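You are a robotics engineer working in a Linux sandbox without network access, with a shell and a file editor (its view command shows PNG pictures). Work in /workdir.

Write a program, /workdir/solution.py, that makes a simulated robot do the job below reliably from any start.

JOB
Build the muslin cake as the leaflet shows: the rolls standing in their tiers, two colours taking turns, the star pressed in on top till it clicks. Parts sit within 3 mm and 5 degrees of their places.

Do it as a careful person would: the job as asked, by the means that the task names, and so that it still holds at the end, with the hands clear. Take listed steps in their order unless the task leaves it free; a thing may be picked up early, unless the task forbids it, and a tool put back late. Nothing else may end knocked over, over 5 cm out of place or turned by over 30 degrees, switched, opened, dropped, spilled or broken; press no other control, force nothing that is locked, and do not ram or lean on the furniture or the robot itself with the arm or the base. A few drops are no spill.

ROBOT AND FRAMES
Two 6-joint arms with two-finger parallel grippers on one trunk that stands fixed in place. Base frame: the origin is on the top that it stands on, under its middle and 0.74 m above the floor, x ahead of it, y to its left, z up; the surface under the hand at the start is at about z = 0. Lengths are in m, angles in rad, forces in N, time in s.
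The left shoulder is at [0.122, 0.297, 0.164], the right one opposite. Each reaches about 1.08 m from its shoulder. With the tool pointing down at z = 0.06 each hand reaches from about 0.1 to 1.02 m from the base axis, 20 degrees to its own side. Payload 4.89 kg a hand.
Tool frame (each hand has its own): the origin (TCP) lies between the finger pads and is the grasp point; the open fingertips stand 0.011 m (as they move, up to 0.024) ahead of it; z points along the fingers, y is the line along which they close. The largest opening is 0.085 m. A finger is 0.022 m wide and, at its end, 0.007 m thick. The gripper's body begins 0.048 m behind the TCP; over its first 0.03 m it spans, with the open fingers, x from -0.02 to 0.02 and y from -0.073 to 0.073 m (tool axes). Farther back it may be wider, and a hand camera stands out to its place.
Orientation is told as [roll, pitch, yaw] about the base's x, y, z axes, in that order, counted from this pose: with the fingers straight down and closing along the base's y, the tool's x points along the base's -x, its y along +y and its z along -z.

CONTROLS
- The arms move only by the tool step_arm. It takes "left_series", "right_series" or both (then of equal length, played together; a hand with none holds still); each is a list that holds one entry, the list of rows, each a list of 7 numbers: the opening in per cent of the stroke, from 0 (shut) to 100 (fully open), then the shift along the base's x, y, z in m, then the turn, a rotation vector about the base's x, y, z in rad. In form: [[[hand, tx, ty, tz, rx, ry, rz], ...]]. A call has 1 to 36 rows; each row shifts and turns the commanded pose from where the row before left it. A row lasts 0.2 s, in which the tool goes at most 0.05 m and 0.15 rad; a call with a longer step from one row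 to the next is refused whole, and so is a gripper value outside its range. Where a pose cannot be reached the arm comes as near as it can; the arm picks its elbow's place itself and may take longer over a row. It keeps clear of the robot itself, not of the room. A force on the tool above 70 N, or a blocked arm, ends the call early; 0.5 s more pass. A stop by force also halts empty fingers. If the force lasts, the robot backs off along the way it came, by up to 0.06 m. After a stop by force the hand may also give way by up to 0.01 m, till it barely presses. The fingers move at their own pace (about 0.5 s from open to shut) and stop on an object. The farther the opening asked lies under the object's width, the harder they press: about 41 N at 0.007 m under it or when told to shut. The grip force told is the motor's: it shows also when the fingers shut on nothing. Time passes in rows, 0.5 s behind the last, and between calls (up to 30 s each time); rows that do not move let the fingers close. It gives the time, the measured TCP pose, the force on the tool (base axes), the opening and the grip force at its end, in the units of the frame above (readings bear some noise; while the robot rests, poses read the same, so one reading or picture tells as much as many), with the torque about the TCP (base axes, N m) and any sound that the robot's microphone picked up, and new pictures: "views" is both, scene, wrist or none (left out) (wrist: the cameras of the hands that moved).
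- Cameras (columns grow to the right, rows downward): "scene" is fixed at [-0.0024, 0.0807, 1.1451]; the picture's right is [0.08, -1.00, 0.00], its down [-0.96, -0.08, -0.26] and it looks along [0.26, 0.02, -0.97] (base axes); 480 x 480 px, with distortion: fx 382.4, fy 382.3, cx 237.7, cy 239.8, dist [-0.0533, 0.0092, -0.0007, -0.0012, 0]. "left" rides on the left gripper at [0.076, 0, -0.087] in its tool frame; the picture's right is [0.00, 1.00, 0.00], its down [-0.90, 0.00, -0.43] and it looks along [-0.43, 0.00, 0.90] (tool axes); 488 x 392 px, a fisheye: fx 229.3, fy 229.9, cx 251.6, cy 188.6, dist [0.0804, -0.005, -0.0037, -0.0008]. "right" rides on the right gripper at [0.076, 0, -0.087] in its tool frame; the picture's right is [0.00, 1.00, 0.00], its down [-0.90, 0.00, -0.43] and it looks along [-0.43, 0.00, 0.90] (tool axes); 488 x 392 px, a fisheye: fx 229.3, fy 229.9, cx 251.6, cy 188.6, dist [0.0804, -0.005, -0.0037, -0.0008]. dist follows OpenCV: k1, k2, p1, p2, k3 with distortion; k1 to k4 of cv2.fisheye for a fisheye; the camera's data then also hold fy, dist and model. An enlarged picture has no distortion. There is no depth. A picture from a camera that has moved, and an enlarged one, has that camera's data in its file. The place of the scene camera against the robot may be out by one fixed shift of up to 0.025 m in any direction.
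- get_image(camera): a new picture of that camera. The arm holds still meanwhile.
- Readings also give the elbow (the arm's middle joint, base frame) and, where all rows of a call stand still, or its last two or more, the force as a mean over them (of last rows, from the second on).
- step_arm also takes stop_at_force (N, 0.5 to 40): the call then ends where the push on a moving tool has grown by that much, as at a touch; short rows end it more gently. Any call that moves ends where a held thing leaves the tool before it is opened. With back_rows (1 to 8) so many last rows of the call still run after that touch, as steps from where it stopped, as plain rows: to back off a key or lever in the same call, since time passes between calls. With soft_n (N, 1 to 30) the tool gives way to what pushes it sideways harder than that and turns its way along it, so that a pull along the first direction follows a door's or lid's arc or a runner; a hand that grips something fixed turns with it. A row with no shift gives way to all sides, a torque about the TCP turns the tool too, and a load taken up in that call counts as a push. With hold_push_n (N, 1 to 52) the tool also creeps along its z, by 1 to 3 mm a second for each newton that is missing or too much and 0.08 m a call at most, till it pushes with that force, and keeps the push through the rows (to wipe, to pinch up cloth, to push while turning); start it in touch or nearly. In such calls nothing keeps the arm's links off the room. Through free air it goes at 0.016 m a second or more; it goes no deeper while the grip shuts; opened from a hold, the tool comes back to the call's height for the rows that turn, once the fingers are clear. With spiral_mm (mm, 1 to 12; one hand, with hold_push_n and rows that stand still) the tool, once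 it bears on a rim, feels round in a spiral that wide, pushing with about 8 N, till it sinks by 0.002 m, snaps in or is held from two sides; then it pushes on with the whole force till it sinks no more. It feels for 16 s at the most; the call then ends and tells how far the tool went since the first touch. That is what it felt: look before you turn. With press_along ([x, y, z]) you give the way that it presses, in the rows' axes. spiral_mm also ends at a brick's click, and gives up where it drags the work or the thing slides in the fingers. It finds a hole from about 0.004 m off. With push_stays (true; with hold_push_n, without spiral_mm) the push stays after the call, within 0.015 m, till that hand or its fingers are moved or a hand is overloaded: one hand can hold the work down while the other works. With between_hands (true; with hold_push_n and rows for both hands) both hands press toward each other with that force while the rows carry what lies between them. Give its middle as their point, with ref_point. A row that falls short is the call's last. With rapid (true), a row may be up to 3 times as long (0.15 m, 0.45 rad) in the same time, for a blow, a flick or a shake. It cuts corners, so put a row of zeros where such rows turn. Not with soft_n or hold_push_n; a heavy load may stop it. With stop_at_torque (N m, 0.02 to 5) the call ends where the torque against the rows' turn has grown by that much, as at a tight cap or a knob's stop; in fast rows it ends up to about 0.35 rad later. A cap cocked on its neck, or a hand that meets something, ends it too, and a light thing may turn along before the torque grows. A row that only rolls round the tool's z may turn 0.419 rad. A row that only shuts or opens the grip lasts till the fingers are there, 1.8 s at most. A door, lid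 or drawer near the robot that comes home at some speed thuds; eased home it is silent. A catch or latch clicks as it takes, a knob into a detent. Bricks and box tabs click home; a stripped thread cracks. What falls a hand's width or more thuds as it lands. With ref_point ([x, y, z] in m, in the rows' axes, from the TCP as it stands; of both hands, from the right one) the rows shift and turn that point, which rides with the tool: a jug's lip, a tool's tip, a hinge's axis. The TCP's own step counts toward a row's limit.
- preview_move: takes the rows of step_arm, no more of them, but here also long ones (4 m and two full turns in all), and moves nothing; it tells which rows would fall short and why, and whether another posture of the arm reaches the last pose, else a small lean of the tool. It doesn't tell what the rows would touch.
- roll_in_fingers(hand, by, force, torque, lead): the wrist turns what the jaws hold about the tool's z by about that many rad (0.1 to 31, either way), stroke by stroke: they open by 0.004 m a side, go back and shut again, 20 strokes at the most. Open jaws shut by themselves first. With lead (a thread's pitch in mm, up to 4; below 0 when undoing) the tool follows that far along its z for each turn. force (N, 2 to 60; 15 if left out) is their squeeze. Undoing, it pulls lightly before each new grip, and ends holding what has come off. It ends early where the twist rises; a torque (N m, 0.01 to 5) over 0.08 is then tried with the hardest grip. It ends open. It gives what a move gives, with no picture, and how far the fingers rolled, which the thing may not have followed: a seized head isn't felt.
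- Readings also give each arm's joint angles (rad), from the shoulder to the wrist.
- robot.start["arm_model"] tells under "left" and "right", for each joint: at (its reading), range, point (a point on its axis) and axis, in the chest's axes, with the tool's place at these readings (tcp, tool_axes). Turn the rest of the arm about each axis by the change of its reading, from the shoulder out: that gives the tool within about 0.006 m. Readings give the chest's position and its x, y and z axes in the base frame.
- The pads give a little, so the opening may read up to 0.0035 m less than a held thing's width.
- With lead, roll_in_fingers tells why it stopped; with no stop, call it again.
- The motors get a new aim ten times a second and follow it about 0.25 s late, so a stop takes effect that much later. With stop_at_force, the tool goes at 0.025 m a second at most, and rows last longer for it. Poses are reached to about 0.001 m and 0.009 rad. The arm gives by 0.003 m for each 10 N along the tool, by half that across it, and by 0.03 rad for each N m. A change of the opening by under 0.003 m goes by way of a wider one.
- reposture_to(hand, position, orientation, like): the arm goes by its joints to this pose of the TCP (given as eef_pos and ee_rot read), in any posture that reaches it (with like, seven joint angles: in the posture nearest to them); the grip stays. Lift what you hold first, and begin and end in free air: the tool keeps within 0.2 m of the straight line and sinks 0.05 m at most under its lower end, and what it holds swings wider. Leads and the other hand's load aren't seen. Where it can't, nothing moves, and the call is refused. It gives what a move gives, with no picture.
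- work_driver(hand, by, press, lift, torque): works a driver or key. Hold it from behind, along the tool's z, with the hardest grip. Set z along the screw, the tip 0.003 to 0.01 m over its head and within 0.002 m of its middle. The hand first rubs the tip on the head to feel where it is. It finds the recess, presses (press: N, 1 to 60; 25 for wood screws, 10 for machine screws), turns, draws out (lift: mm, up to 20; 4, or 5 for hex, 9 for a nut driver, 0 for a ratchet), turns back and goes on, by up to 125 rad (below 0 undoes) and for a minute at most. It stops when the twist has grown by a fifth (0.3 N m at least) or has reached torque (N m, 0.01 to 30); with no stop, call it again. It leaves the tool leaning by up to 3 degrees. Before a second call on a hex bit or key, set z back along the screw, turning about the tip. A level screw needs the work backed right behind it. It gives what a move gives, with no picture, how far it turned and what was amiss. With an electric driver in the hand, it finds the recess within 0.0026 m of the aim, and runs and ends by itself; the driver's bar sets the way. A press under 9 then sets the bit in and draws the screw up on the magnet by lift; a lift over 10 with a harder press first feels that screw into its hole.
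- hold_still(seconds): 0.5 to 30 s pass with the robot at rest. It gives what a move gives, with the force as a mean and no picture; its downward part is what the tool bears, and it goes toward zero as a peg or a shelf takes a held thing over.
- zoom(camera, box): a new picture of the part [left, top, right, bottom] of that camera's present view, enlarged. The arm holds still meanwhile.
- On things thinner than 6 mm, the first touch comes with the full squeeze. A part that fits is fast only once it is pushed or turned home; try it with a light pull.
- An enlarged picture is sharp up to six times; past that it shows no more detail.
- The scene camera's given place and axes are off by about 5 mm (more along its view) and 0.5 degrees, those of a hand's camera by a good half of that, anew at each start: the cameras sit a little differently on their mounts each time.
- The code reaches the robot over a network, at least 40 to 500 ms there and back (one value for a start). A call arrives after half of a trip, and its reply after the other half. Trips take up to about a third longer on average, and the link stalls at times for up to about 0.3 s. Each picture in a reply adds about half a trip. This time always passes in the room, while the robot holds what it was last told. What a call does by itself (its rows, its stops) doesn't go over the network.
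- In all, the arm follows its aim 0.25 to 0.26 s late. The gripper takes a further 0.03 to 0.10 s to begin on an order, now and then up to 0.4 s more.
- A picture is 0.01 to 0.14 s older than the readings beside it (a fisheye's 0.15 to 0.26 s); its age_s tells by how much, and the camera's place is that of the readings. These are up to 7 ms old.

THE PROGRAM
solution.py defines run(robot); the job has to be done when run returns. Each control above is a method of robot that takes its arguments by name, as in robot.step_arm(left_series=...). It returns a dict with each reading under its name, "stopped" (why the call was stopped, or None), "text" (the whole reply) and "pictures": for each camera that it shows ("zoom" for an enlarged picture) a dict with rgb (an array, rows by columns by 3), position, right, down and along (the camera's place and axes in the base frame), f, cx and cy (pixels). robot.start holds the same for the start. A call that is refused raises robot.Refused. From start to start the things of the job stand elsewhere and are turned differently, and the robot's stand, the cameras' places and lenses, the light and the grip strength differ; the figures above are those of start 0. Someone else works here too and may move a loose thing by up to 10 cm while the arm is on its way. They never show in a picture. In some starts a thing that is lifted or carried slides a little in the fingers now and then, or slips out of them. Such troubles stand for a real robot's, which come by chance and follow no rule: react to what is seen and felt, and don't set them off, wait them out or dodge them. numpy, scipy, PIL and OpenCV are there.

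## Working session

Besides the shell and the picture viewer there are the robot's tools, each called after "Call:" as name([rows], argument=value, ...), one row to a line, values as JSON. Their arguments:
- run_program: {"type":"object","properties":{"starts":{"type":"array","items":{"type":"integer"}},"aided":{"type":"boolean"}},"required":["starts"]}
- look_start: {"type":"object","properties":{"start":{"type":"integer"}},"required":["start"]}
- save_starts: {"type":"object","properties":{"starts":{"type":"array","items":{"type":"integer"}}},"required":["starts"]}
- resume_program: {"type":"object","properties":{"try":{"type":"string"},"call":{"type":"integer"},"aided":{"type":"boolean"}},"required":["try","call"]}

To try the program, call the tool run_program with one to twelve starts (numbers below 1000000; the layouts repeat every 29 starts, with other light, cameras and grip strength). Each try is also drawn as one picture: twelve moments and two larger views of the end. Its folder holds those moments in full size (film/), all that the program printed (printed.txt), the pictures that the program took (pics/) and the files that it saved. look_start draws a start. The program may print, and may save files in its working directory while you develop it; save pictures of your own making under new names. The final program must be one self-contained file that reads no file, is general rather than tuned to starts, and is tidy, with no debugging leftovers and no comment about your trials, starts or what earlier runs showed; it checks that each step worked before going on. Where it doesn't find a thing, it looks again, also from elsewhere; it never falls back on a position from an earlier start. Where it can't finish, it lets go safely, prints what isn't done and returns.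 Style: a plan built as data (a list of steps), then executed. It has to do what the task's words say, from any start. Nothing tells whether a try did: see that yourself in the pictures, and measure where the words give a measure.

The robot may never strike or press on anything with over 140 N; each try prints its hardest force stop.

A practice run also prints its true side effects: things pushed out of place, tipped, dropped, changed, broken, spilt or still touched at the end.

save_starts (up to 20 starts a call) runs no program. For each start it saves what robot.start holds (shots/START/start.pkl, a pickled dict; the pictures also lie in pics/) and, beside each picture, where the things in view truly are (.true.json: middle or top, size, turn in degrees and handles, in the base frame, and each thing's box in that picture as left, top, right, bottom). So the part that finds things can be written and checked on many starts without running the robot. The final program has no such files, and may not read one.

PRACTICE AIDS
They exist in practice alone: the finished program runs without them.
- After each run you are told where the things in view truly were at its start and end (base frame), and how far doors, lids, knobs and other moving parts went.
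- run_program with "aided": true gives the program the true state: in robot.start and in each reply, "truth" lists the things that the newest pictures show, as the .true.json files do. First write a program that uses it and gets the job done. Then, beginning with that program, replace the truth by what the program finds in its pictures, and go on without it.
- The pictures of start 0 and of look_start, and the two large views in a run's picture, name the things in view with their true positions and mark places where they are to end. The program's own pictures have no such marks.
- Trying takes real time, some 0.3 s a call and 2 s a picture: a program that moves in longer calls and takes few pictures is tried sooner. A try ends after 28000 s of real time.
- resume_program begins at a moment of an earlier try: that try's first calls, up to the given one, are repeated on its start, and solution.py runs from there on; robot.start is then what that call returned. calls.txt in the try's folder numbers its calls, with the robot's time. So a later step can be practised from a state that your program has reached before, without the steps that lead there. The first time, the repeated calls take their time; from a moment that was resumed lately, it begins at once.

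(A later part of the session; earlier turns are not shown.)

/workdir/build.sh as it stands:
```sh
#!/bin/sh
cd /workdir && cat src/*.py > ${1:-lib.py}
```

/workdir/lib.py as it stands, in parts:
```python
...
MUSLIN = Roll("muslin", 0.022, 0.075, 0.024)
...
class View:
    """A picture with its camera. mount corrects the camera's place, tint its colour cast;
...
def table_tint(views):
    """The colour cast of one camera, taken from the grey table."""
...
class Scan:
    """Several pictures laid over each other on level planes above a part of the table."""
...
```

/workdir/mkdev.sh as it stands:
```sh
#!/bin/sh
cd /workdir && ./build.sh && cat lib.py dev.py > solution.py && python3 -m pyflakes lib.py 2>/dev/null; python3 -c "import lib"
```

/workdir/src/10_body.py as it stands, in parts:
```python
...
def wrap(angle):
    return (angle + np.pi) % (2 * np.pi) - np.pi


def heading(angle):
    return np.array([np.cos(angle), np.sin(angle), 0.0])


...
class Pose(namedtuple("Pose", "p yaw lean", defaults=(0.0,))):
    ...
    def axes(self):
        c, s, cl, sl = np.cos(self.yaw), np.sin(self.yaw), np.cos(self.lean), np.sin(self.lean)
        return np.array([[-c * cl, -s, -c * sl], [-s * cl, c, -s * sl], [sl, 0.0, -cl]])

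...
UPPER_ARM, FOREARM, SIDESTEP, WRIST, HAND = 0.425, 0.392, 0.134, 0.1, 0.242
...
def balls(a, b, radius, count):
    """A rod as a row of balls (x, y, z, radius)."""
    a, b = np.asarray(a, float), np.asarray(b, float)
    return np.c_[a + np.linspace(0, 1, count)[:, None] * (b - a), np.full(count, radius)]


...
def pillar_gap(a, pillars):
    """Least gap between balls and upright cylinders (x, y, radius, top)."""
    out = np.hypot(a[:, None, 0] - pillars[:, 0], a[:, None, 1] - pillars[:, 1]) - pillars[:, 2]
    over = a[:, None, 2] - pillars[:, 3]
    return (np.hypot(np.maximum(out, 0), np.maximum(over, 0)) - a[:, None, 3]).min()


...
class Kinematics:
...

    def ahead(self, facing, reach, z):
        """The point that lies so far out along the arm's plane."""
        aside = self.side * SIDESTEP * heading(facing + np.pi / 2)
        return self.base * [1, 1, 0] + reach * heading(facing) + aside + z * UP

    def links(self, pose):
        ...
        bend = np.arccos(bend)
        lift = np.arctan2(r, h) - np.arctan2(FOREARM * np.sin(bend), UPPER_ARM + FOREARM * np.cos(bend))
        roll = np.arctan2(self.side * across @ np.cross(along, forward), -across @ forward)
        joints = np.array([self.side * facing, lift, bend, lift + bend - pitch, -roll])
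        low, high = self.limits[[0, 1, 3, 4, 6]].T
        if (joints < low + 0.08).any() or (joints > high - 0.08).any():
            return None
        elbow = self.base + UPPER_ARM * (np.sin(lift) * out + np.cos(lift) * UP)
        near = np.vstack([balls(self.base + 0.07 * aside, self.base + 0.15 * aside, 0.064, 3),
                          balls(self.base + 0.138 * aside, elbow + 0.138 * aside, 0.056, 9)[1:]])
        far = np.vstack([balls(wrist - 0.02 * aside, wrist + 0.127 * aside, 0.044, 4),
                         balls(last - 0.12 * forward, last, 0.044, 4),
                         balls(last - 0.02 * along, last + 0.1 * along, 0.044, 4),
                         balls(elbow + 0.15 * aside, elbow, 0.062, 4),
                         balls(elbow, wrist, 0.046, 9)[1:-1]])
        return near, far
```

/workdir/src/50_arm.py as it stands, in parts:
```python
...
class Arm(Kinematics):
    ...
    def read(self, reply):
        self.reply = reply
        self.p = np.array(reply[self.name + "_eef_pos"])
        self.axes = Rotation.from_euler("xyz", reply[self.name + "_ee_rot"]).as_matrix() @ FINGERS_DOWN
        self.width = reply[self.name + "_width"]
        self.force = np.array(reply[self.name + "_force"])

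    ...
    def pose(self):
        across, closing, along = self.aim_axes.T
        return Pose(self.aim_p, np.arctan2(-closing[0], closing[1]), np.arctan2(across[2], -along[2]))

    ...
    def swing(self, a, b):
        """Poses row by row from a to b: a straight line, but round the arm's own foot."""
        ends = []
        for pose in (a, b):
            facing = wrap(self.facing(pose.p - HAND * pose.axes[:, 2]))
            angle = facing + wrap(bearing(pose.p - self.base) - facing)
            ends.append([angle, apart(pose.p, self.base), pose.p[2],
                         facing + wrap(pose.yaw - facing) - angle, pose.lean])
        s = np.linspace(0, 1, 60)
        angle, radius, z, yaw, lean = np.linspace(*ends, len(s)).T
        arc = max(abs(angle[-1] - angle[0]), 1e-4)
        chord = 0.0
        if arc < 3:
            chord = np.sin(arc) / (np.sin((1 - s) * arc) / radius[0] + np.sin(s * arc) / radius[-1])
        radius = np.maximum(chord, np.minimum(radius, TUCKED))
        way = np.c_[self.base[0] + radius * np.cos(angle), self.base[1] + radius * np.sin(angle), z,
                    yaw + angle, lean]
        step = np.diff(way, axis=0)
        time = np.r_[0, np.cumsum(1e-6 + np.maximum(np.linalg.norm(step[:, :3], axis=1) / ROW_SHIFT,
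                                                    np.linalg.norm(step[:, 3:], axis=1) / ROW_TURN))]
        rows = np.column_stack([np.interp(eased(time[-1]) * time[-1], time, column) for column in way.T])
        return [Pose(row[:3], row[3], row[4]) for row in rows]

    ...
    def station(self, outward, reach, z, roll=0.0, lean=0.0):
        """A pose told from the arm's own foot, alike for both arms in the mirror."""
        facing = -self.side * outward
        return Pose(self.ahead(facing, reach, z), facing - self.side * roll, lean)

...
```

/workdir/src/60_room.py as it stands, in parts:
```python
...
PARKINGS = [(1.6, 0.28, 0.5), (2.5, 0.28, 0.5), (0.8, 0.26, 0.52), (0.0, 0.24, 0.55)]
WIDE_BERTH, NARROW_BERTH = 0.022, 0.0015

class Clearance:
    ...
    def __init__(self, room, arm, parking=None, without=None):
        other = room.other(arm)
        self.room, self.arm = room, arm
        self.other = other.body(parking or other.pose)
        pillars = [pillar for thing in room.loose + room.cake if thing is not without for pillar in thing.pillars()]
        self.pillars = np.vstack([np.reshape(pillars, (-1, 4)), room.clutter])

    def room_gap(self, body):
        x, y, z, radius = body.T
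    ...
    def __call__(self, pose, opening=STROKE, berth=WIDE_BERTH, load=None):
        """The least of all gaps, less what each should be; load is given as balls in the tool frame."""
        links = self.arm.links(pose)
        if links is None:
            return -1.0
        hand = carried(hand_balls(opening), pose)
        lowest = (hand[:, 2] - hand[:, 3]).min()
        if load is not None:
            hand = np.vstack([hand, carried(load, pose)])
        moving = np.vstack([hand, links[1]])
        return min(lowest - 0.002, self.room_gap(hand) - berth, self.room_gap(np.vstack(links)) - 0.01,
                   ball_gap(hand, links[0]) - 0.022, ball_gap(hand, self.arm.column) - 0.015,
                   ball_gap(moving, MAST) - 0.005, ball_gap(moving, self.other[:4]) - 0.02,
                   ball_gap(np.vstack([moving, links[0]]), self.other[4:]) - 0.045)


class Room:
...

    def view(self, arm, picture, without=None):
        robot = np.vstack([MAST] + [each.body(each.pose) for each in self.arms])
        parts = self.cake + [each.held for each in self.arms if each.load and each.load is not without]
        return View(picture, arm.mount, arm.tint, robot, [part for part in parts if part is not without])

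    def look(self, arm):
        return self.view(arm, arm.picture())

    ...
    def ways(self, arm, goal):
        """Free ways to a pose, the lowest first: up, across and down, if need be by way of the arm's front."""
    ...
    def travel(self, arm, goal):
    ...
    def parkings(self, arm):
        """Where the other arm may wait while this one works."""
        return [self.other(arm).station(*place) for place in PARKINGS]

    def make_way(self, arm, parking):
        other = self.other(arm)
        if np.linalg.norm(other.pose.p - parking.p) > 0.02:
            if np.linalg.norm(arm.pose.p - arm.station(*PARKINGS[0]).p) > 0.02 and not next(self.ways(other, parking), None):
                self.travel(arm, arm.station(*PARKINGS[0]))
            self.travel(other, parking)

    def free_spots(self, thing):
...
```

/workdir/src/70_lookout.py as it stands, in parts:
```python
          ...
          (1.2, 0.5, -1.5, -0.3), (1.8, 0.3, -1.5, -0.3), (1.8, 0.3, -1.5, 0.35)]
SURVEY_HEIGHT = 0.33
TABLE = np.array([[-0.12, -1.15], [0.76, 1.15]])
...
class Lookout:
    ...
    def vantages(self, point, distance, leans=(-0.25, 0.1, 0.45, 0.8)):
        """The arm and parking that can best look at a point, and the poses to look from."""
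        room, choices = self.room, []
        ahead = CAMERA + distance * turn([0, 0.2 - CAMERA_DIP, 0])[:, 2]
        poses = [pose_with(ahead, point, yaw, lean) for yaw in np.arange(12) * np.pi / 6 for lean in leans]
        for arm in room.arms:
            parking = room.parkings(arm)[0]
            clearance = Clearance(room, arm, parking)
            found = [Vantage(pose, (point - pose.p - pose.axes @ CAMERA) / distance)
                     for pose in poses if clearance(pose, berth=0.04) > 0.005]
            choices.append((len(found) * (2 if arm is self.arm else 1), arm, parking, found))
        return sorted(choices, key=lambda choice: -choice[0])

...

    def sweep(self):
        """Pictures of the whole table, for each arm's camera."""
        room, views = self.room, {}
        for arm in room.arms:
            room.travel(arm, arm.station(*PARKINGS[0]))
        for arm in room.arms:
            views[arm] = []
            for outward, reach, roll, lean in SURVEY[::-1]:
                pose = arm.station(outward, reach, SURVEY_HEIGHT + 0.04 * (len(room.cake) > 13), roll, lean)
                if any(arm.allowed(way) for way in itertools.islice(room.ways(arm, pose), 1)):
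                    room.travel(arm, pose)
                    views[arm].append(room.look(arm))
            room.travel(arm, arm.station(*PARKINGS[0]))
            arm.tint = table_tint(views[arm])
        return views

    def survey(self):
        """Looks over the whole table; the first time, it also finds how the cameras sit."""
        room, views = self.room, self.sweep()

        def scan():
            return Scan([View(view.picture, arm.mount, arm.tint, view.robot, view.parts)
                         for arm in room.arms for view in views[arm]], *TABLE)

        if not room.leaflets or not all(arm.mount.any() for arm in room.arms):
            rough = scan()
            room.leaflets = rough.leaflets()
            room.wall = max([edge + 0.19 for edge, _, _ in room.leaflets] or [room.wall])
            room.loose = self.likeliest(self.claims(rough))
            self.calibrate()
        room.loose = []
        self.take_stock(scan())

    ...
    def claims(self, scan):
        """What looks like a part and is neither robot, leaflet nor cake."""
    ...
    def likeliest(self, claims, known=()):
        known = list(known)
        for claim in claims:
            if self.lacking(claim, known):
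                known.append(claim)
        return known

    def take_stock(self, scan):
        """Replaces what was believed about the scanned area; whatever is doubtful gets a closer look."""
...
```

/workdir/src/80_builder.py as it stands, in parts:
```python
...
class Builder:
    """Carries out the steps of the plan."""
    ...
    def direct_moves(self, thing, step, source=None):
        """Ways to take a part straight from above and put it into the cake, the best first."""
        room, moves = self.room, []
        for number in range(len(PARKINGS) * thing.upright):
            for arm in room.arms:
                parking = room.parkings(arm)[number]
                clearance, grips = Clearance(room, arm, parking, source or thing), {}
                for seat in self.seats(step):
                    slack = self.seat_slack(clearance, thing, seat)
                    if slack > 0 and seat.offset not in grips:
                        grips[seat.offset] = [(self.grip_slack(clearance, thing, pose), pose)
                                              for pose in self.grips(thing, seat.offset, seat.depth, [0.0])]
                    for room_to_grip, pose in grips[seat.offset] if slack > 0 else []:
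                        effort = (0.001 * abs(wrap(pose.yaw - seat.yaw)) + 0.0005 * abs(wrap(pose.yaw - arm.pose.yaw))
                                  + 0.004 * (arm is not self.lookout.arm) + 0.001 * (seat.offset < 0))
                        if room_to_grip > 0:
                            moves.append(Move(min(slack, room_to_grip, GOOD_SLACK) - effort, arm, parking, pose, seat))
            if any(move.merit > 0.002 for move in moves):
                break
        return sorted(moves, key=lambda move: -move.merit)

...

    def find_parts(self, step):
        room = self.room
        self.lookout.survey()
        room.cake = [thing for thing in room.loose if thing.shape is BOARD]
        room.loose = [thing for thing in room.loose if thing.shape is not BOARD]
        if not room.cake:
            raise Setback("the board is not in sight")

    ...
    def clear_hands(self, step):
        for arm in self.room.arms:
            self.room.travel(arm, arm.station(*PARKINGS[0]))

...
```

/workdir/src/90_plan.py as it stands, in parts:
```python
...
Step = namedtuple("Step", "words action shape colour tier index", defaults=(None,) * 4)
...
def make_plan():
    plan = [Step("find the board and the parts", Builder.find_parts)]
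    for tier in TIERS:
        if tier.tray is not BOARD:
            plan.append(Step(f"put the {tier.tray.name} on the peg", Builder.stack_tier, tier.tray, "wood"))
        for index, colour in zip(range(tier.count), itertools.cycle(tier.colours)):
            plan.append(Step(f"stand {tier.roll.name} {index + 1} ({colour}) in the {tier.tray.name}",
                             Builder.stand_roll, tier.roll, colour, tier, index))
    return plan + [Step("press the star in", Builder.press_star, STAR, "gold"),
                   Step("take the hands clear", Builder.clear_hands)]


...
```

Call:
run_program(starts=[2,13,10])

```text
start 2: the program ran to its end; ended at 219 s after 95 calls; force stops 0; side effects: none; picture: runs/010_start2/film.png
truly, at the start (base frame, m): cake board middle [0.32, -0.03, 0.059], turned -90.0 degrees; rolled muslin middle [0.293, 0.356, 0.038], turned -51.0 degrees; rolled muslin middle [0.076, 0.154, 0.038], turned -71.0 degrees; rolled muslin middle [0.34, 0.26, 0.038], turned -80.0 degrees; rolled muslin middle [0.221, 0.118, 0.038], turned -35.0 degrees; rolled muslin middle [0.256, 0.247, 0.038], turned -116.0 degrees; rolled muslin middle [0.479, -0.029, 0.038], turned 157.0 degrees; wide cake tier middle [0.443, 0.202, 0.04], turned -88.0 degrees; rolled face cloth middle [0.169, -0.048, 0.029], turned 15.0 degrees; rolled face cloth middle [0.25, -0.268, 0.029], turned 155.0 degrees; rolled face cloth middle [0.115, -0.183, 0.029], turned -43.0 degrees; rolled face cloth middle [0.31, -0.189, 0.029], turned -23.0 degrees; rolled face cloth middle [0.431, -0.242, 0.029], turned -57.0 degrees; rolled face cloth middle [0.379, -0.161, 0.029], turned -86.0 degrees; narrow cake tier middle [0.531, -0.354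, 0.025], turned 4.0 degrees; rolled sock middle [0.313, -0.349, 0.022], turned 12.0 degrees
truly, at the end (base frame, m): cake board middle [0.32, -0.03, 0.059], turned -90.0 degrees; rolled muslin middle [0.293, 0.356, 0.038], turned -51.0 degrees; rolled muslin middle [0.076, 0.154, 0.038], turned -71.0 degrees; rolled muslin middle [0.34, 0.26, 0.038], turned -80.0 degrees; rolled muslin middle [0.221, 0.118, 0.038], turned -35.0 degrees; rolled muslin middle [0.256, 0.247, 0.038], turned -116.0 degrees; rolled muslin middle [0.479, -0.029, 0.038], turned 157.0 degrees; wide cake tier middle [0.443, 0.202, 0.04], turned -88.0 degrees; rolled face cloth middle [0.169, -0.048, 0.029], turned 15.0 degrees; rolled face cloth middle [0.25, -0.268, 0.029], turned 155.0 degrees; rolled face cloth middle [0.115, -0.183, 0.029], turned -43.0 degrees; rolled face cloth middle [0.31, -0.189, 0.029], turned -23.0 degrees; rolled face cloth middle [0.431, -0.242, 0.029], turned -57.0 degrees; rolled face cloth middle [0.379, -0.161, 0.029], turned -86.0 degrees; narrow cake tier middle [0.531, -0.354, 0.025], turned 4.0 degrees; rolled sock middle [0.313, -0.349, 0.022], turned 12.0 degrees
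0.75 0.3 lift 0.66 [] [(1.4, ', up to 11 N'), (1.6, ', up to 10 N')]
0.62 0.35 lift 0.309 [] []
0.5 0.35 lift 0.017 [] []
0.42 0.4 lift -0.154 [] []
0.35 0.4 lift -0.325 [] []
0.3 0.45 lift -0.405 [] []
0.28 0.5 lift -0.393 [] []
0.2 0.5 lift -0.557 [] []

start 13: the program ran to its end; ended at 184 s after 95 calls; force stops 0; side effects: none; picture: runs/010_start13/film.png
truly, at the start (base frame, m): cake board middle [0.256, 0.086, 0.059], turned 96.0 degrees; rolled muslin middle [0.191, 0.431, 0.038], turned 173.0 degrees; rolled muslin middle [0.284, 0.25, 0.038], turned 79.0 degrees; rolled muslin middle [0.21, 0.341, 0.038], turned 119.0 degrees; rolled muslin middle [0.404, 0.527, 0.038], turned 5.0 degrees; rolled muslin middle [0.186, 0.261, 0.038], turned -43.0 degrees; rolled muslin middle [0.55, 0.471, 0.038], turned -172.0 degrees; wide cake tier middle [0.436, 0.235, 0.04], turned -93.0 degrees; rolled face cloth middle [0.116, -0.2, 0.029], turned 179.0 degrees; rolled face cloth middle [0.207, -0.288, 0.029], turned 118.0 degrees; rolled face cloth middle [0.413, -0.143, 0.029], turned -98.0 degrees; rolled face cloth middle [0.526, -0.18, 0.029], turned -44.0 degrees; rolled face cloth middle [0.279, -0.12, 0.029], turned -37.0 degrees; rolled face cloth middle [0.495, 0.134, 0.029], turned -46.0 degrees; narrow cake tier middle [0.457, -0.031, 0.025], turned 49.0 degrees; rolled sock middle [0.366, -0.218, 0.022], turned -73.0 degrees
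truly, at the end (base frame, m): cake board middle [0.256, 0.086, 0.059], turned 96.0 degrees; rolled muslin middle [0.191, 0.431, 0.038], turned 173.0 degrees; rolled muslin middle [0.284, 0.25, 0.038], turned 79.0 degrees; rolled muslin middle [0.21, 0.341, 0.038], turned 119.0 degrees; rolled muslin middle [0.404, 0.527, 0.038], turned 5.0 degrees; rolled muslin middle [0.186, 0.261, 0.038], turned -43.0 degrees; rolled muslin middle [0.55, 0.471, 0.038], turned -172.0 degrees; wide cake tier middle [0.436, 0.235, 0.04], turned -93.0 degrees; rolled face cloth middle [0.116, -0.2, 0.029], turned 179.0 degrees; rolled face cloth middle [0.207, -0.288, 0.029], turned 118.0 degrees; rolled face cloth middle [0.413, -0.143, 0.029], turned -98.0 degrees; rolled face cloth middle [0.526, -0.18, 0.029], turned -44.0 degrees; rolled face cloth middle [0.279, -0.12, 0.029], turned -37.0 degrees; rolled face cloth middle [0.495, 0.134, 0.029], turned -46.0 degrees; narrow cake tier middle [0.457, -0.031, 0.025], turned 49.0 degrees; rolled sock middle [0.366, -0.218, 0.022], turned -73.0 degrees
0.75 0.3 lift 0.658 [] []
0.62 0.35 lift 0.309 [] []
0.5 0.35 lift 0.019 [] []
0.42 0.4 lift -0.157 [] []
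0.35 0.4 lift -0.321 [] []
0.3 0.45 lift -0.401 [] []
0.28 0.5 lift -0.396 [] []
0.2 0.5 lift -0.564 [] []

start 10: the program ran to its end; ended at 189 s after 95 calls; force stops 0; side effects: none; picture: runs/010_start10/film.png
truly, at the start (base frame, m): cake board middle [0.229, 0.075, 0.059], turned -69.0 degrees; rolled muslin middle [0.173, 0.306, 0.038], turned 14.0 degrees; rolled muslin middle [0.469, 0.214, 0.038], turned 139.0 degrees; rolled muslin middle [0.445, 0.119, 0.038], turned 108.0 degrees; rolled muslin middle [0.341, 0.302, 0.038], turned 178.0 degrees; rolled muslin middle [0.637, 0.332, 0.038], turned 38.0 degrees; rolled muslin middle [0.167, 0.382, 0.038], turned 102.0 degrees; wide cake tier middle [0.466, 0.323, 0.04], turned -91.0 degrees; rolled face cloth middle [0.424, -0.132, 0.029], turned 9.0 degrees; rolled face cloth middle [0.293, -0.23, 0.029], turned 72.0 degrees; rolled face cloth middle [0.357, -0.348, 0.029], turned 117.0 degrees; rolled face cloth middle [0.26, -0.133, 0.029], turned -107.0 degrees; rolled face cloth middle [0.511, -0.165, 0.029], turned -163.0 degrees; narrow cake tier middle [0.474, -0.015, 0.025], turned 137.0 degrees; rolled sock middle [0.546, -0.334, 0.022], turned 175.0 degrees; rolled sock middle [0.362, -0.287, 0.022], turned 85.0 degrees
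truly, at the end (base frame, m): cake board middle [0.229, 0.075, 0.059], turned -69.0 degrees; rolled muslin middle [0.173, 0.306, 0.038], turned 14.0 degrees; rolled muslin middle [0.469, 0.214, 0.038], turned 139.0 degrees; rolled muslin middle [0.445, 0.119, 0.038], turned 108.0 degrees; rolled muslin middle [0.341, 0.302, 0.038], turned 178.0 degrees; rolled muslin middle [0.637, 0.332, 0.038], turned 38.0 degrees; rolled muslin middle [0.167, 0.382, 0.038], turned 102.0 degrees; wide cake tier middle [0.466, 0.323, 0.04], turned -91.0 degrees; rolled face cloth middle [0.424, -0.132, 0.029], turned 9.0 degrees; rolled face cloth middle [0.293, -0.23, 0.029], turned 72.0 degrees; rolled face cloth middle [0.357, -0.348, 0.029], turned 117.0 degrees; rolled face cloth middle [0.511, -0.165, 0.029], turned -163.0 degrees; narrow cake tier middle [0.474, -0.015, 0.025], turned 137.0 degrees; rolled sock middle [0.546, -0.334, 0.022], turned 175.0 degrees; rolled sock middle [0.362, -0.287, 0.022], turned 85.0 degrees; rolled sock middle [0.337, -0.17, 0.022], turned -110.0 degrees
0.75 0.3 lift 0.658 [] []
0.62 0.35 lift 0.311 [] []
0.5 0.35 lift 0.016 [] []
0.42 0.4 lift -0.154 [] []
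0.35 0.4 lift -0.323 [] []
0.3 0.45 lift -0.403 [] []
0.28 0.5 lift -0.4 [] []
0.2 0.5 lift -0.562 [] []
```

```bash
cd /workdir; ls -la --time-style=full-iso runs/010_start*/ | grep -E "film.png|solution.py|printed|runs/"; ls -la --time-style=full-iso solution.py
sed -n 25,200p runs/009_start2/log.txt | cut -c1-220 | grep -v "pic "| tail -62
```

```text
runs/010_start10/:
-rw-r--r--  1 agent agent 1124708 1970-01-01 00:00:00.000000000 +0000 film.png
-rw-r--r--  1 agent agent     211 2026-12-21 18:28:13.048459157 +0000 printed.txt
-rw-r--r--  1 agent agent   78190 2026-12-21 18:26:23.124371321 +0000 solution.py
runs/010_start13/:
-rw-r--r--  1 agent agent 1254539 1970-01-01 00:00:00.000000000 +0000 film.png
-rw-r--r--  1 agent agent     213 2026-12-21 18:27:53.449438073 +0000 printed.txt
-rw-r--r--  1 agent agent   78190 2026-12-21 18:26:05.356451567 +0000 solution.py
runs/010_start2/:
-rw-r--r--  1 agent agent 1194649 1970-01-01 00:00:00.000000000 +0000 film.png
-rw-r--r--  1 agent agent     256 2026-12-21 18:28:30.332460185 +0000 printed.txt
-rw-r--r--  1 agent agent   78190 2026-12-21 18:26:25.697050544 +0000 solution.py
-rw-r--r-- 1 agent agent 78190 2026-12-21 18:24:14.076444952 +0000 solution.py
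    mv 50 l 33 P([185.8, 703.7, 500.0],1.60,0.00) err [-3.2, 1.2, -1.6] [-4, -3, 1] F [0.1, 1.3, -0.7] w 85.4   
    mv 53 r 18 P([122.3, -742.7, 330.0],-0.30,0.35) err [1.9, -0.3, -1.4] [-3, 2, 1] F [-0.6, 0.2, -0.8] w 85.4   
    mv 57 r 7 P([122.3, -742.7, 330.0],-0.30,-0.30) err [0.3, -0.2, -0.3] [-3, -3, -3] F [0.4, 0.1, 0.9] w 85.4   
    mv 61 r 9 P([366.1, -837.6, 330.0],0.30,-0.30) err [1.0, 2.2, -1.1] [4, 4, -1] F [-1.2, -0.2, 0.0] w 85.4   
    mv 65 r 15 P([366.1, -837.6, 330.0],-1.20,0.70) err [-1.2, -0.0, 0.3] [1, -1, -5] F [0.0, 0.5, 0.0] w 85.4   
    mv 69 r 14 P([442.9, -768.4, 330.0],-2.50,-0.30) err [0.2, 1.0, -0.7] [0, 3, 0] F [0.3, 0.2, -0.5] w 85.4   
    mv 73 r 10 P([480.6, -452.4, 330.0],-1.90,-0.30) err [-1.2, 0.9, -0.3] [-2, 6, 2] F [0.0, -0.5, -0.1] w 85.4   
    mv 77 r 14 P([416.1, -425.2, 330.0],-0.40,0.35) err [0.2, -0.0, 0.6] [1, -2, 1] F [0.4, 1.1, 0.7] w 85.4   
    mv 81 r 17 P([425.4, -209.3, 330.0],1.70,0.70) err [1.3, 1.2, 0.4] [0, 3, 2] F [0.6, -0.7, -0.2] w 85.4   
    mv 85 r 9 P([376.2, -140.9, 330.0],1.90,-0.30) err [0.2, 0.4, -0.4] [2, 1, -1] F [-0.6, 0.3, 0.1] w 85.4   
    mv 89 r 9 P([109.3, -95.3, 330.0],1.00,-0.30) err [-0.8, 0.1, -1.1] [5, -4, 0] F [0.1, -0.9, -0.7] w 85.4   
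    mv 93 r 7 P([116.3, 94.5, 330.0],1.20,-0.30) err [0.5, -0.4, -1.4] [-7, 3, -5] F [-1.1, 0.3, 0.7] w 85.4   
    mv 96 r 33 P([185.8, -703.9, 500.0],-1.60,0.00) err [0.6, -1.2, -1.1] [2, 2, -4] F [0.2, -0.1, -0.3] w 85.4   
    mv 99 l 32 P([317.5, 3.3, 193.2],1.57,0.10) err [0.3, -0.2, 2.6] [4, 2, 2] F [0.7, -0.7, -0.7] w 85.4   
    mv 103 l 26 P([317.5, -3.9, 194.5],-1.57,-0.25) err [1.1, 0.0, 1.9] [-1, 2, 4] F [0.5, 0.0, -0.8] w 85.4   
    mv 107 l 14 P([378.6, -133.4, 137.3],5.24,0.80) err [0.9, 1.3, 0.2] [0, -7, -1] F [1.3, 0.5, 0.7] w 85.4   
    mv 111 l 13 P([423.4, 33.6, 137.3],0.52,0.80) err [0.4, 0.6, 3.4] [3, -3, -3] F [-0.6, -0.7, -0.6] w 85.4   
    mv 115 l 14 P([293.9, -27.5, 194.5],0.00,-0.25) err [-0.1, 0.2, 4.2] [5, -3, 1] F [1.0, 0.5, 0.3] w 85.4   
  fit_tray <board [317.5, -27.5, 0.0] ax[0.0, 0.0] s1.18> -> <board [322.1, -32.5, -1.0] ax[-0.6, -0.0] s0.99> 0.3s
  fit_tray <board [317.5, -27.5, 0.0] ax[0.0, 0.0] s1.18> -> <board [318.3, -26.9, -2.2] ax[0.0, -0.2] s1.00> 0.2s
  fit_tray <board [317.5, -27.5, 0.0] ax[0.0, 0.0] s1.18> -> <board [317.0, -28.1, 0.9] ax[0.1, 0.0] s0.98> 0.2s
  fit_tray <board [317.5, -27.5, 0.0] ax[0.0, 0.0] s1.18> -> <board [318.8, -32.6, 1.2] ax[-0.4, 0.3] s1.00> 0.2s
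  fit_tray <board [317.5, -27.5, 0.0] ax[0.0, 0.0] s1.18> -> <board [317.9, -31.3, -2.4] ax[-0.1, 0.3] s0.96> 0.2s
  fit_mount <board [317.5, -27.5, 0.0] ax[0.0, 0.0] s1.18> -> ([-0.0, 3.4, -0.1, 1.2, 6.6, 1.3], 0.37333696073983313) 1.4s
    mv 118 l 33 P([185.8, 703.7, 500.0],1.60,0.00) err [1.9, -0.6, -0.1] [-3, -4, -1] F [-0.2, -0.3, 0.0] w 85.4   
    mv 121 r 30 P([317.5, -58.3, 193.2],4.71,0.10) err [0.2, -0.2, -0.5] [-2, 2, -4] F [0.6, -0.8, -0.1] w 85.4   
    mv 125 r 26 P([317.5, -51.1, 194.5],1.57,-0.25) err [1.4, 0.7, 0.0] [1, 0, 2] F [-1.2, 1.0, 0.0] w 85.4   
    mv 129 r 14 P([378.6, 78.4, 137.3],1.05,0.80) err [-0.4, -0.6, -2.3] [-3, 0, -2] F [0.1, 0.0, 0.2] w 85.4   
    mv 133 r 13 P([423.4, -88.6, 137.3],-0.52,0.80) err [1.5, 0.3, -0.2] [-3, -1, -1] F [0.1, -0.4, -0.1] w 85.4   
    mv 137 r 14 P([293.9, -27.5, 194.5],0.00,-0.25) err [1.0, -1.7, 0.4] [-4, -3, -6] F [0.1, 0.0, 0.2] w 85.4   
  fit_tray <board [317.5, -27.5, 0.0] ax[0.0, 0.0] s1.18> -> <board [321.5, -30.7, -0.9] ax[-0.4, 0.0] s1.00> 0.1s
  fit_tray <board [317.5, -27.5, 0.0] ax[0.0, 0.0] s1.18> -> <board [318.7, -28.5, -0.0] ax[-0.1, 0.0] s1.00> 0.1s
  fit_tray <board [317.5, -27.5, 0.0] ax[0.0, 0.0] s1.18> -> <board [319.4, -28.3, -1.2] ax[-0.1, -0.1] s1.00> 0.2s
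  fit_tray <board [317.5, -27.5, 0.0] ax[0.0, 0.0] s1.18> -> <board [321.5, -28.9, -1.2] ax[-0.4, -0.1] s1.00> 0.1s
  fit_tray <board [317.5, -27.5, 0.0] ax[0.0, 0.0] s1.18> -> <board [321.5, -28.2, -0.3] ax[-0.2, -0.2] s0.97> 0.1s
  fit_mount <board [317.5, -27.5, 0.0] ax[0.0, 0.0] s1.18> -> ([-0.4, -0.2, -0.9, 2.7, -3.8, 1.6], 0.31799170147052824) 0.9s
    mv 141 r 7 P([254.8, 117.5, 218.3],0.00,0.10) err [1.6, -0.2, 0.4] [-2, -2, -2] F [0.2, -0.5, 0.6] w 85.4   
  fit_roll <white muslin [222.5, 117.5, 0.0] ax[0.0, 0.0] s0.65> -> <white muslin [220.5, 118.4, 0.0] ax[0.0, 0.0] s0.87> 0.1s
    mv 145 r 6 P([159.4, 152.5, 198.6],0.00,0.45) err [1.0, 2.7, 0.5] [-3, -1, 1] F [-0.4, -0.5, -0.7] w 85.4   
  fit_roll <white muslin [80.0, 152.5, 0.0] ax[0.0, 0.0] s0.63> -> <white muslin [75.9, 154.7, 0.0] ax[0.0, 0.0] s0.84> 0.0s
    mv 149 r 13 P([509.8, -25.0, 218.3],0.00,0.10) err [1.5, 0.6, -0.5] [-2, 1, -2] F [-0.7, -0.2, 0.3] w 85.4   
  fit_roll <white muslin [477.5, -25.0, 0.0] ax[0.0, 0.0] s0.36> -> <white muslin [478.5, -28.3, 0.0] ax[0.0, 0.0] s0.86> 0.0s
Traceback (most recent call last):
  File "solution.py", line 1667, in run
    try: _run(Counting(robot))
         ~~~~^^^^^^^^^^^^^^^^^
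  File "solution.py", line 1603, in run
    if not builder.attempt(step):
           ~~~~~~~~~~~~~~~^^^^^^
  File "solution.py", line 1640, in attempt
    if step.shape is None: log('loose',*[show(t) for t in self.room.loose+self.room.cake],sep='\n   '); log('leaflets',self.room.leaflets,len(self.room.clutter))
                           ~~~^^^^^^^^^^^^^^^^^^^^^^^^^^^^^^^^^^^^^^^^^^^^^^^^^^^^^^^^^^^^^^^^^^^^^^^^
TypeError: log() got an unexpected keyword argument 'sep'

end cpu 80 wall 280
```

```bash
cd /workdir && python3 - <<'E'
import re
def sub(f,a,b,n=1):
    s=open(f).read(); assert s.count(a)>=1,(f,a); open(f,'w').write(s.replace(a,b) if n==0 else s.replace(a,b,n))
sub('src/10_body.py','''    def ahead(self, facing, reach, z):''','''    def facing_in(self, pose):
        return wrap(self.facing(pose.p - HAND * pose.axes[:, 2]))

    def shoulder(self, facing):
        """The shoulder's housing, which stands out sideways low over the table."""
        aside = self.side * heading(facing + np.pi / 2)
        return balls(self.base + 0.07 * aside, self.base + 0.15 * aside, 0.064, 3)

    def ahead(self, facing, reach, z):''')
sub('src/10_body.py','''        near = np.vstack([balls(self.base + 0.07 * aside, self.base + 0.15 * aside, 0.064, 3),
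                          balls(self.base + 0.138 * aside, elbow + 0.138 * aside, 0.056, 9)[1:]])''',
'''        near = np.vstack([self.shoulder(facing), balls(self.base + 0.138 * aside, elbow + 0.138 * aside, 0.056, 9)[1:]])''')
sub('src/50_arm.py','''            facing = wrap(self.facing(pose.p - HAND * pose.axes[:, 2]))
''','''            facing = self.facing_in(pose)
''')
sub('src/60_room.py','WIDE_BERTH, NARROW_BERTH = 0.022, 0.0015','WIDE_BERTH, NARROW_BERTH, LINK_BERTH = 0.022, 0.0015, 0.023')
sub('src/60_room.py','''        self.pillars = np.vstack([np.reshape(pillars, (-1, 4)), room.clutter])
''','''        self.pillars = np.vstack([np.reshape(pillars, (-1, 4)), room.clutter])
        self.span = room.span(arm)
''')
sub('src/60_room.py','''        if links is None:
            return -1.0''','''        if links is None or not self.span[0] <= self.arm.facing_in(pose) <= self.span[1]:
            return -1.0''')
sub('src/60_room.py','self.room_gap(np.vstack(links)) - 0.01,','self.room_gap(np.vstack(links)[3:]) - LINK_BERTH,')
sub('src/60_room.py','''    def view(self, arm, picture, without=None):''','''    def span(self, arm):
        """The bearings between which an arm can turn without its shoulder meeting a tall part."""
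        pillars = np.array([pillar for thing in self.loose + self.cake for pillar in thing.pillars()] + [[9, 9, 0, 0]])
        pillars = pillars[pillars[:, 3] > MUSLIN.height + 0.002]
        ends = [-np.pi, np.pi]
        for end, step in enumerate((-0.03, 0.03)) if len(pillars) else ():
            facing = arm.facing_in(arm.pose)
            least = min(LINK_BERTH, pillar_gap(arm.shoulder(facing), pillars) - 0.0005)
            while abs(facing) < np.pi and pillar_gap(arm.shoulder(facing + step), pillars) > least:
                facing += step
            ends[end] = facing + step / 3
        return ends

    def view(self, arm, picture, without=None):''')
sub('src/60_room.py','''        """Where the other arm may wait while this one works."""
        return [self.other(arm).station(*place) for place in PARKINGS]

    def make_way(self, arm, parking):
        other = self.other(arm)
        if np.linalg.norm(other.pose.p - parking.p) > 0.02:
            if np.linalg.norm(arm.pose.p - arm.station(*PARKINGS[0]).p) > 0.02 and not next(self.ways(other, parking), None):
                self.travel(arm, arm.station(*PARKINGS[0]))
            self.travel(other, parking)
''','''        """Where an arm may wait, the best place first."""
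        low, high = sorted(-arm.side * np.array(self.span(arm)))
        return [arm.station(np.clip(outward, low + 0.05, high - 0.05), reach, z) for outward, reach, z in PARKINGS]

    def park(self, arm, parking=None):
        parking = parking or self.parkings(arm)[0]
        if np.linalg.norm(arm.pose.p - parking.p) > 0.02:
            self.travel(arm, parking)

    def make_way(self, arm, parking):
        """Parks the other arm as given."""
        other = self.other(arm)
        if np.linalg.norm(other.pose.p - parking.p) > 0.02 and not next(self.ways(other, parking), None):
            self.park(arm)
        self.park(other, parking)
''')
sub('src/70_lookout.py','parking = room.parkings(arm)[0]','parking = room.parkings(room.other(arm))[0]')
sub('src/80_builder.py','parking = room.parkings(arm)[number]','parking = room.parkings(room.other(arm))[number]',0)
sub('src/70_lookout.py','''        for arm in room.arms:
            room.travel(arm, arm.station(*PARKINGS[0]))
        for arm in room.arms:''','''        for arm in room.arms:
            room.park(arm)
        for arm in room.arms:''')
sub('src/70_lookout.py','''            room.travel(arm, arm.station(*PARKINGS[0]))
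            arm.tint''','''            room.park(arm)
            arm.tint''')
sub('src/80_builder.py','self.room.travel(arm, arm.station(*PARKINGS[0]))','self.room.park(arm)')
sub('src/70_lookout.py','''    def sweep(self):''','''    def check_feet(self):
        """Looks round each arm's foot before it first turns: its shoulder would hit a tall part there."""
        room = self.room
        for arm in room.arms:
            outward, views = -arm.side * arm.facing_in(arm.pose), []
            for reach, lean in FOOT_SURVEY:
                room.travel(arm, arm.station(outward, reach, SURVEY_HEIGHT, 0.0, lean))
                views.append(room.look(arm))
            arm.tint = table_tint(views)
            scan = Scan([View(view.picture, arm.mount, arm.tint, view.robot) for view in views],
                        arm.base - 0.25, arm.base + 0.25)
            room.loose = self.likeliest([claim for claim in self.claims(scan) if claim.score > 0.25], room.loose)

    def sweep(self):''')
sub('src/70_lookout.py','SURVEY_HEIGHT = 0.33','FOOT_SURVEY = [(0.42, -0.7), (0.3, -0.6), (0.24, -0.2)]\nSURVEY_HEIGHT = 0.33')
sub('src/90_plan.py','''    plan = [Step("find the board and the parts", Builder.find_parts)]''','''    plan = [Step("look round the arms' feet", Builder.check_feet),
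            Step("find the board and the parts", Builder.find_parts)]''')
sub('src/80_builder.py','''    def find_parts(self, step):''','''    def check_feet(self, step):
        self.lookout.check_feet()

    def find_parts(self, step):''')
sub('src/70_lookout.py','''        room.loose = []
        self.take_stock(scan())''','''        self.take_stock(scan())''')
E
grep -n "covers" src/*.py; ./mkdev.sh
```

```text
src/30_scan.py:52:    def covers(self, point):
src/70_lookout.py:152:        known = [thing for thing in room.loose if not scan.covers(thing.middle)]
```

```bash
cd /workdir && cat > ed.py <<'E'
def sub(f,a,b,n=1):
    f='/workdir/src/'+[x for x in __import__('os').listdir('/workdir/src') if x.startswith(str(f))][0]
    s=open(f).read(); assert s.count(a)>=1,(f,a); assert n==0 or s.count(a)==1,('many',f,a); open(f,'w').write(s.replace(a,b))
E
python3 - <<'E'
from ed import sub
sub(70,'''        self.take_stock(scan())''','''        room.loose = []
        self.take_stock(scan())''')
sub(70,'''        self.arm = room.arms[0]
''','''        self.arm = room.arms[0]
        self.first_views = {}
''')
sub(70,'''            arm.tint = table_tint(views)
            scan''','''            arm.tint, self.first_views[arm] = table_tint(views), views
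            scan''')
sub(70,'''            views[arm] = []
''','''            views[arm] = self.first_views.pop(arm, [])
''')
E
./mkdev.sh
```

```text
(no output)
```

Call:
run_program(starts=[4,2])

```text
start 4: the program ran to its end; ended at 321 s after 172 calls; force stops 0; side effects: none; picture: runs/011_start4/film.png
truly, at the start (base frame, m): cake board middle [0.284, -0.05, 0.059], turned -88.0 degrees; rolled muslin middle [0.089, 0.095, 0.038], turned -152.0 degrees; rolled muslin middle [0.305, 0.229, 0.038], turned 171.0 degrees; rolled muslin middle [0.52, 0.311, 0.038], turned 127.0 degrees; rolled muslin middle [0.031, 0.177, 0.038], turned 41.0 degrees; rolled muslin middle [0.236, 0.402, 0.038], turned -87.0 degrees; rolled muslin middle [0.283, 0.141, 0.038], turned 3.0 degrees; wide cake tier middle [0.42, 0.158, 0.04], turned -91.0 degrees; rolled face cloth middle [0.41, -0.358, 0.029], turned 26.0 degrees; rolled face cloth middle [0.038, -0.227, 0.029], turned 173.0 degrees; rolled face cloth middle [0.114, -0.116, 0.029], turned -43.0 degrees; rolled face cloth middle [0.48, -0.434, 0.029], turned 19.0 degrees; rolled face cloth middle [0.2, -0.26, 0.029], turned -72.0 degrees; rolled face cloth middle [0.328, -0.475, 0.029], turned 85.0 degrees; narrow cake tier middle [0.415, -0.239, 0.025], turned 1.0 degrees; rolled sock middle [0.318, -0.26, 0.022], turned 22.0 degrees
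truly, at the end (base frame, m): cake board middle [0.284, -0.05, 0.059], turned -88.0 degrees; rolled muslin middle [0.089, 0.095, 0.038], turned -152.0 degrees; rolled muslin middle [0.305, 0.229, 0.038], turned 171.0 degrees; rolled muslin middle [0.52, 0.311, 0.038], turned 127.0 degrees; rolled muslin middle [0.031, 0.177, 0.038], turned 41.0 degrees; rolled muslin middle [0.236, 0.402, 0.038], turned -87.0 degrees; rolled muslin middle [0.283, 0.141, 0.038], turned 3.0 degrees; wide cake tier middle [0.42, 0.158, 0.04], turned -91.0 degrees; rolled face cloth middle [0.41, -0.358, 0.029], turned 26.0 degrees; rolled face cloth middle [0.038, -0.227, 0.029], turned 173.0 degrees; rolled face cloth middle [0.114, -0.116, 0.029], turned -43.0 degrees; rolled face cloth middle [0.48, -0.434, 0.029], turned 19.0 degrees; rolled face cloth middle [0.2, -0.26, 0.029], turned -72.0 degrees; rolled face cloth middle [0.328, -0.475, 0.029], turned 85.0 degrees; narrow cake tier middle [0.415, -0.239, 0.025], turned 1.0 degrees; rolled sock middle [0.318, -0.26, 0.022], turned 22.0 degrees
find the board and the parts: the right arm has no free way
find the board and the parts: the right arm has no free way
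find the board and the parts: the right arm has no free way
Not done: find the board and the parts; stand muslin 1 (blue) in the board; stand muslin 2 (white) in the board; stand muslin 3 (blue) in the board; stand muslin 4 (white) in the board; stand muslin 5 (blue) in the board; stand muslin 6 (white) in the board; put the wide tier on the peg; stand face cloth 1 (yellow) in the wide tier; stand face cloth 2 (green) in the wide tier; stand face cloth 3 (yellow) in the wide tier; stand face cloth 4 (green) in the wide tier; stand face cloth 5 (yellow) in the wide tier; stand face cloth 6 (green) in the wide tier; put the narrow tier on the peg; stand sock 1 (pink) in the narrow tier; stand sock 2 (pink) in the narrow tier; stand sock 3 (pink) in the narrow tier; stand sock 4 (pink) in the narrow tier; stand sock 5 (pink) in the narrow tier; press the star in; take the hands clear

start 2: the program ran to its end; ended at 142 s after 96 calls; force stops 0; side effects: none; picture: runs/011_start2/film.png
truly, at the start (base frame, m): cake board middle [0.32, -0.03, 0.059], turned -90.0 degrees; rolled muslin middle [0.293, 0.356, 0.038], turned -51.0 degrees; rolled muslin middle [0.076, 0.154, 0.038], turned -71.0 degrees; rolled muslin middle [0.34, 0.26, 0.038], turned -80.0 degrees; rolled muslin middle [0.221, 0.118, 0.038], turned -35.0 degrees; rolled muslin middle [0.256, 0.247, 0.038], turned -116.0 degrees; rolled muslin middle [0.479, -0.029, 0.038], turned 157.0 degrees; wide cake tier middle [0.443, 0.202, 0.04], turned -88.0 degrees; rolled face cloth middle [0.169, -0.048, 0.029], turned 15.0 degrees; rolled face cloth middle [0.25, -0.268, 0.029], turned 155.0 degrees; rolled face cloth middle [0.115, -0.183, 0.029], turned -43.0 degrees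; rolled face cloth middle [0.31, -0.189, 0.029], turned -23.0 degrees; rolled face cloth middle [0.431, -0.242, 0.029], turned -57.0 degrees; rolled face cloth middle [0.379, -0.161, 0.029], turned -86.0 degrees; narrow cake tier middle [0.531, -0.354, 0.025], turned 4.0 degrees; rolled sock middle [0.313, -0.349, 0.022], turned 12.0 degrees
truly, at the end (base frame, m): cake board middle [0.32, -0.03, 0.059], turned -90.0 degrees; rolled muslin middle [0.293, 0.356, 0.038], turned -51.0 degrees; rolled muslin middle [0.076, 0.154, 0.038], turned -71.0 degrees; rolled muslin middle [0.34, 0.26, 0.038], turned -80.0 degrees; rolled muslin middle [0.221, 0.118, 0.038], turned -35.0 degrees; rolled muslin middle [0.256, 0.247, 0.038], turned -116.0 degrees; rolled muslin middle [0.479, -0.029, 0.038], turned 157.0 degrees; wide cake tier middle [0.443, 0.202, 0.04], turned -88.0 degrees; rolled face cloth middle [0.169, -0.048, 0.029], turned 15.0 degrees; rolled face cloth middle [0.25, -0.268, 0.029], turned 155.0 degrees; rolled face cloth middle [0.115, -0.183, 0.029], turned -43.0 degrees; rolled face cloth middle [0.31, -0.189, 0.029], turned -23.0 degrees; rolled face cloth middle [0.431, -0.242, 0.029], turned -57.0 degrees; rolled face cloth middle [0.379, -0.161, 0.029], turned -86.0 degrees; narrow cake tier middle [0.531, -0.354, 0.025], turned 4.0 degrees; rolled sock middle [0.313, -0.349, 0.022], turned 12.0 degrees
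find the board and the parts: the right arm has no free way
find the board and the parts: the right arm has no free way
find the board and the parts: the right arm has no free way
Not done: find the board and the parts; stand muslin 1 (blue) in the board; stand muslin 2 (white) in the board; stand muslin 3 (blue) in the board; stand muslin 4 (white) in the board; stand muslin 5 (blue) in the board; stand muslin 6 (white) in the board; put the wide tier on the peg; stand face cloth 1 (yellow) in the wide tier; stand face cloth 2 (green) in the wide tier; stand face cloth 3 (yellow) in the wide tier; stand face cloth 4 (green) in the wide tier; stand face cloth 5 (yellow) in the wide tier; stand face cloth 6 (green) in the wide tier; put the narrow tier on the peg; stand sock 1 (pink) in the narrow tier; stand sock 2 (pink) in the narrow tier; stand sock 3 (pink) in the narrow tier; stand sock 4 (pink) in the narrow tier; stand sock 5 (pink) in the narrow tier; press the star in; take the hands clear
```

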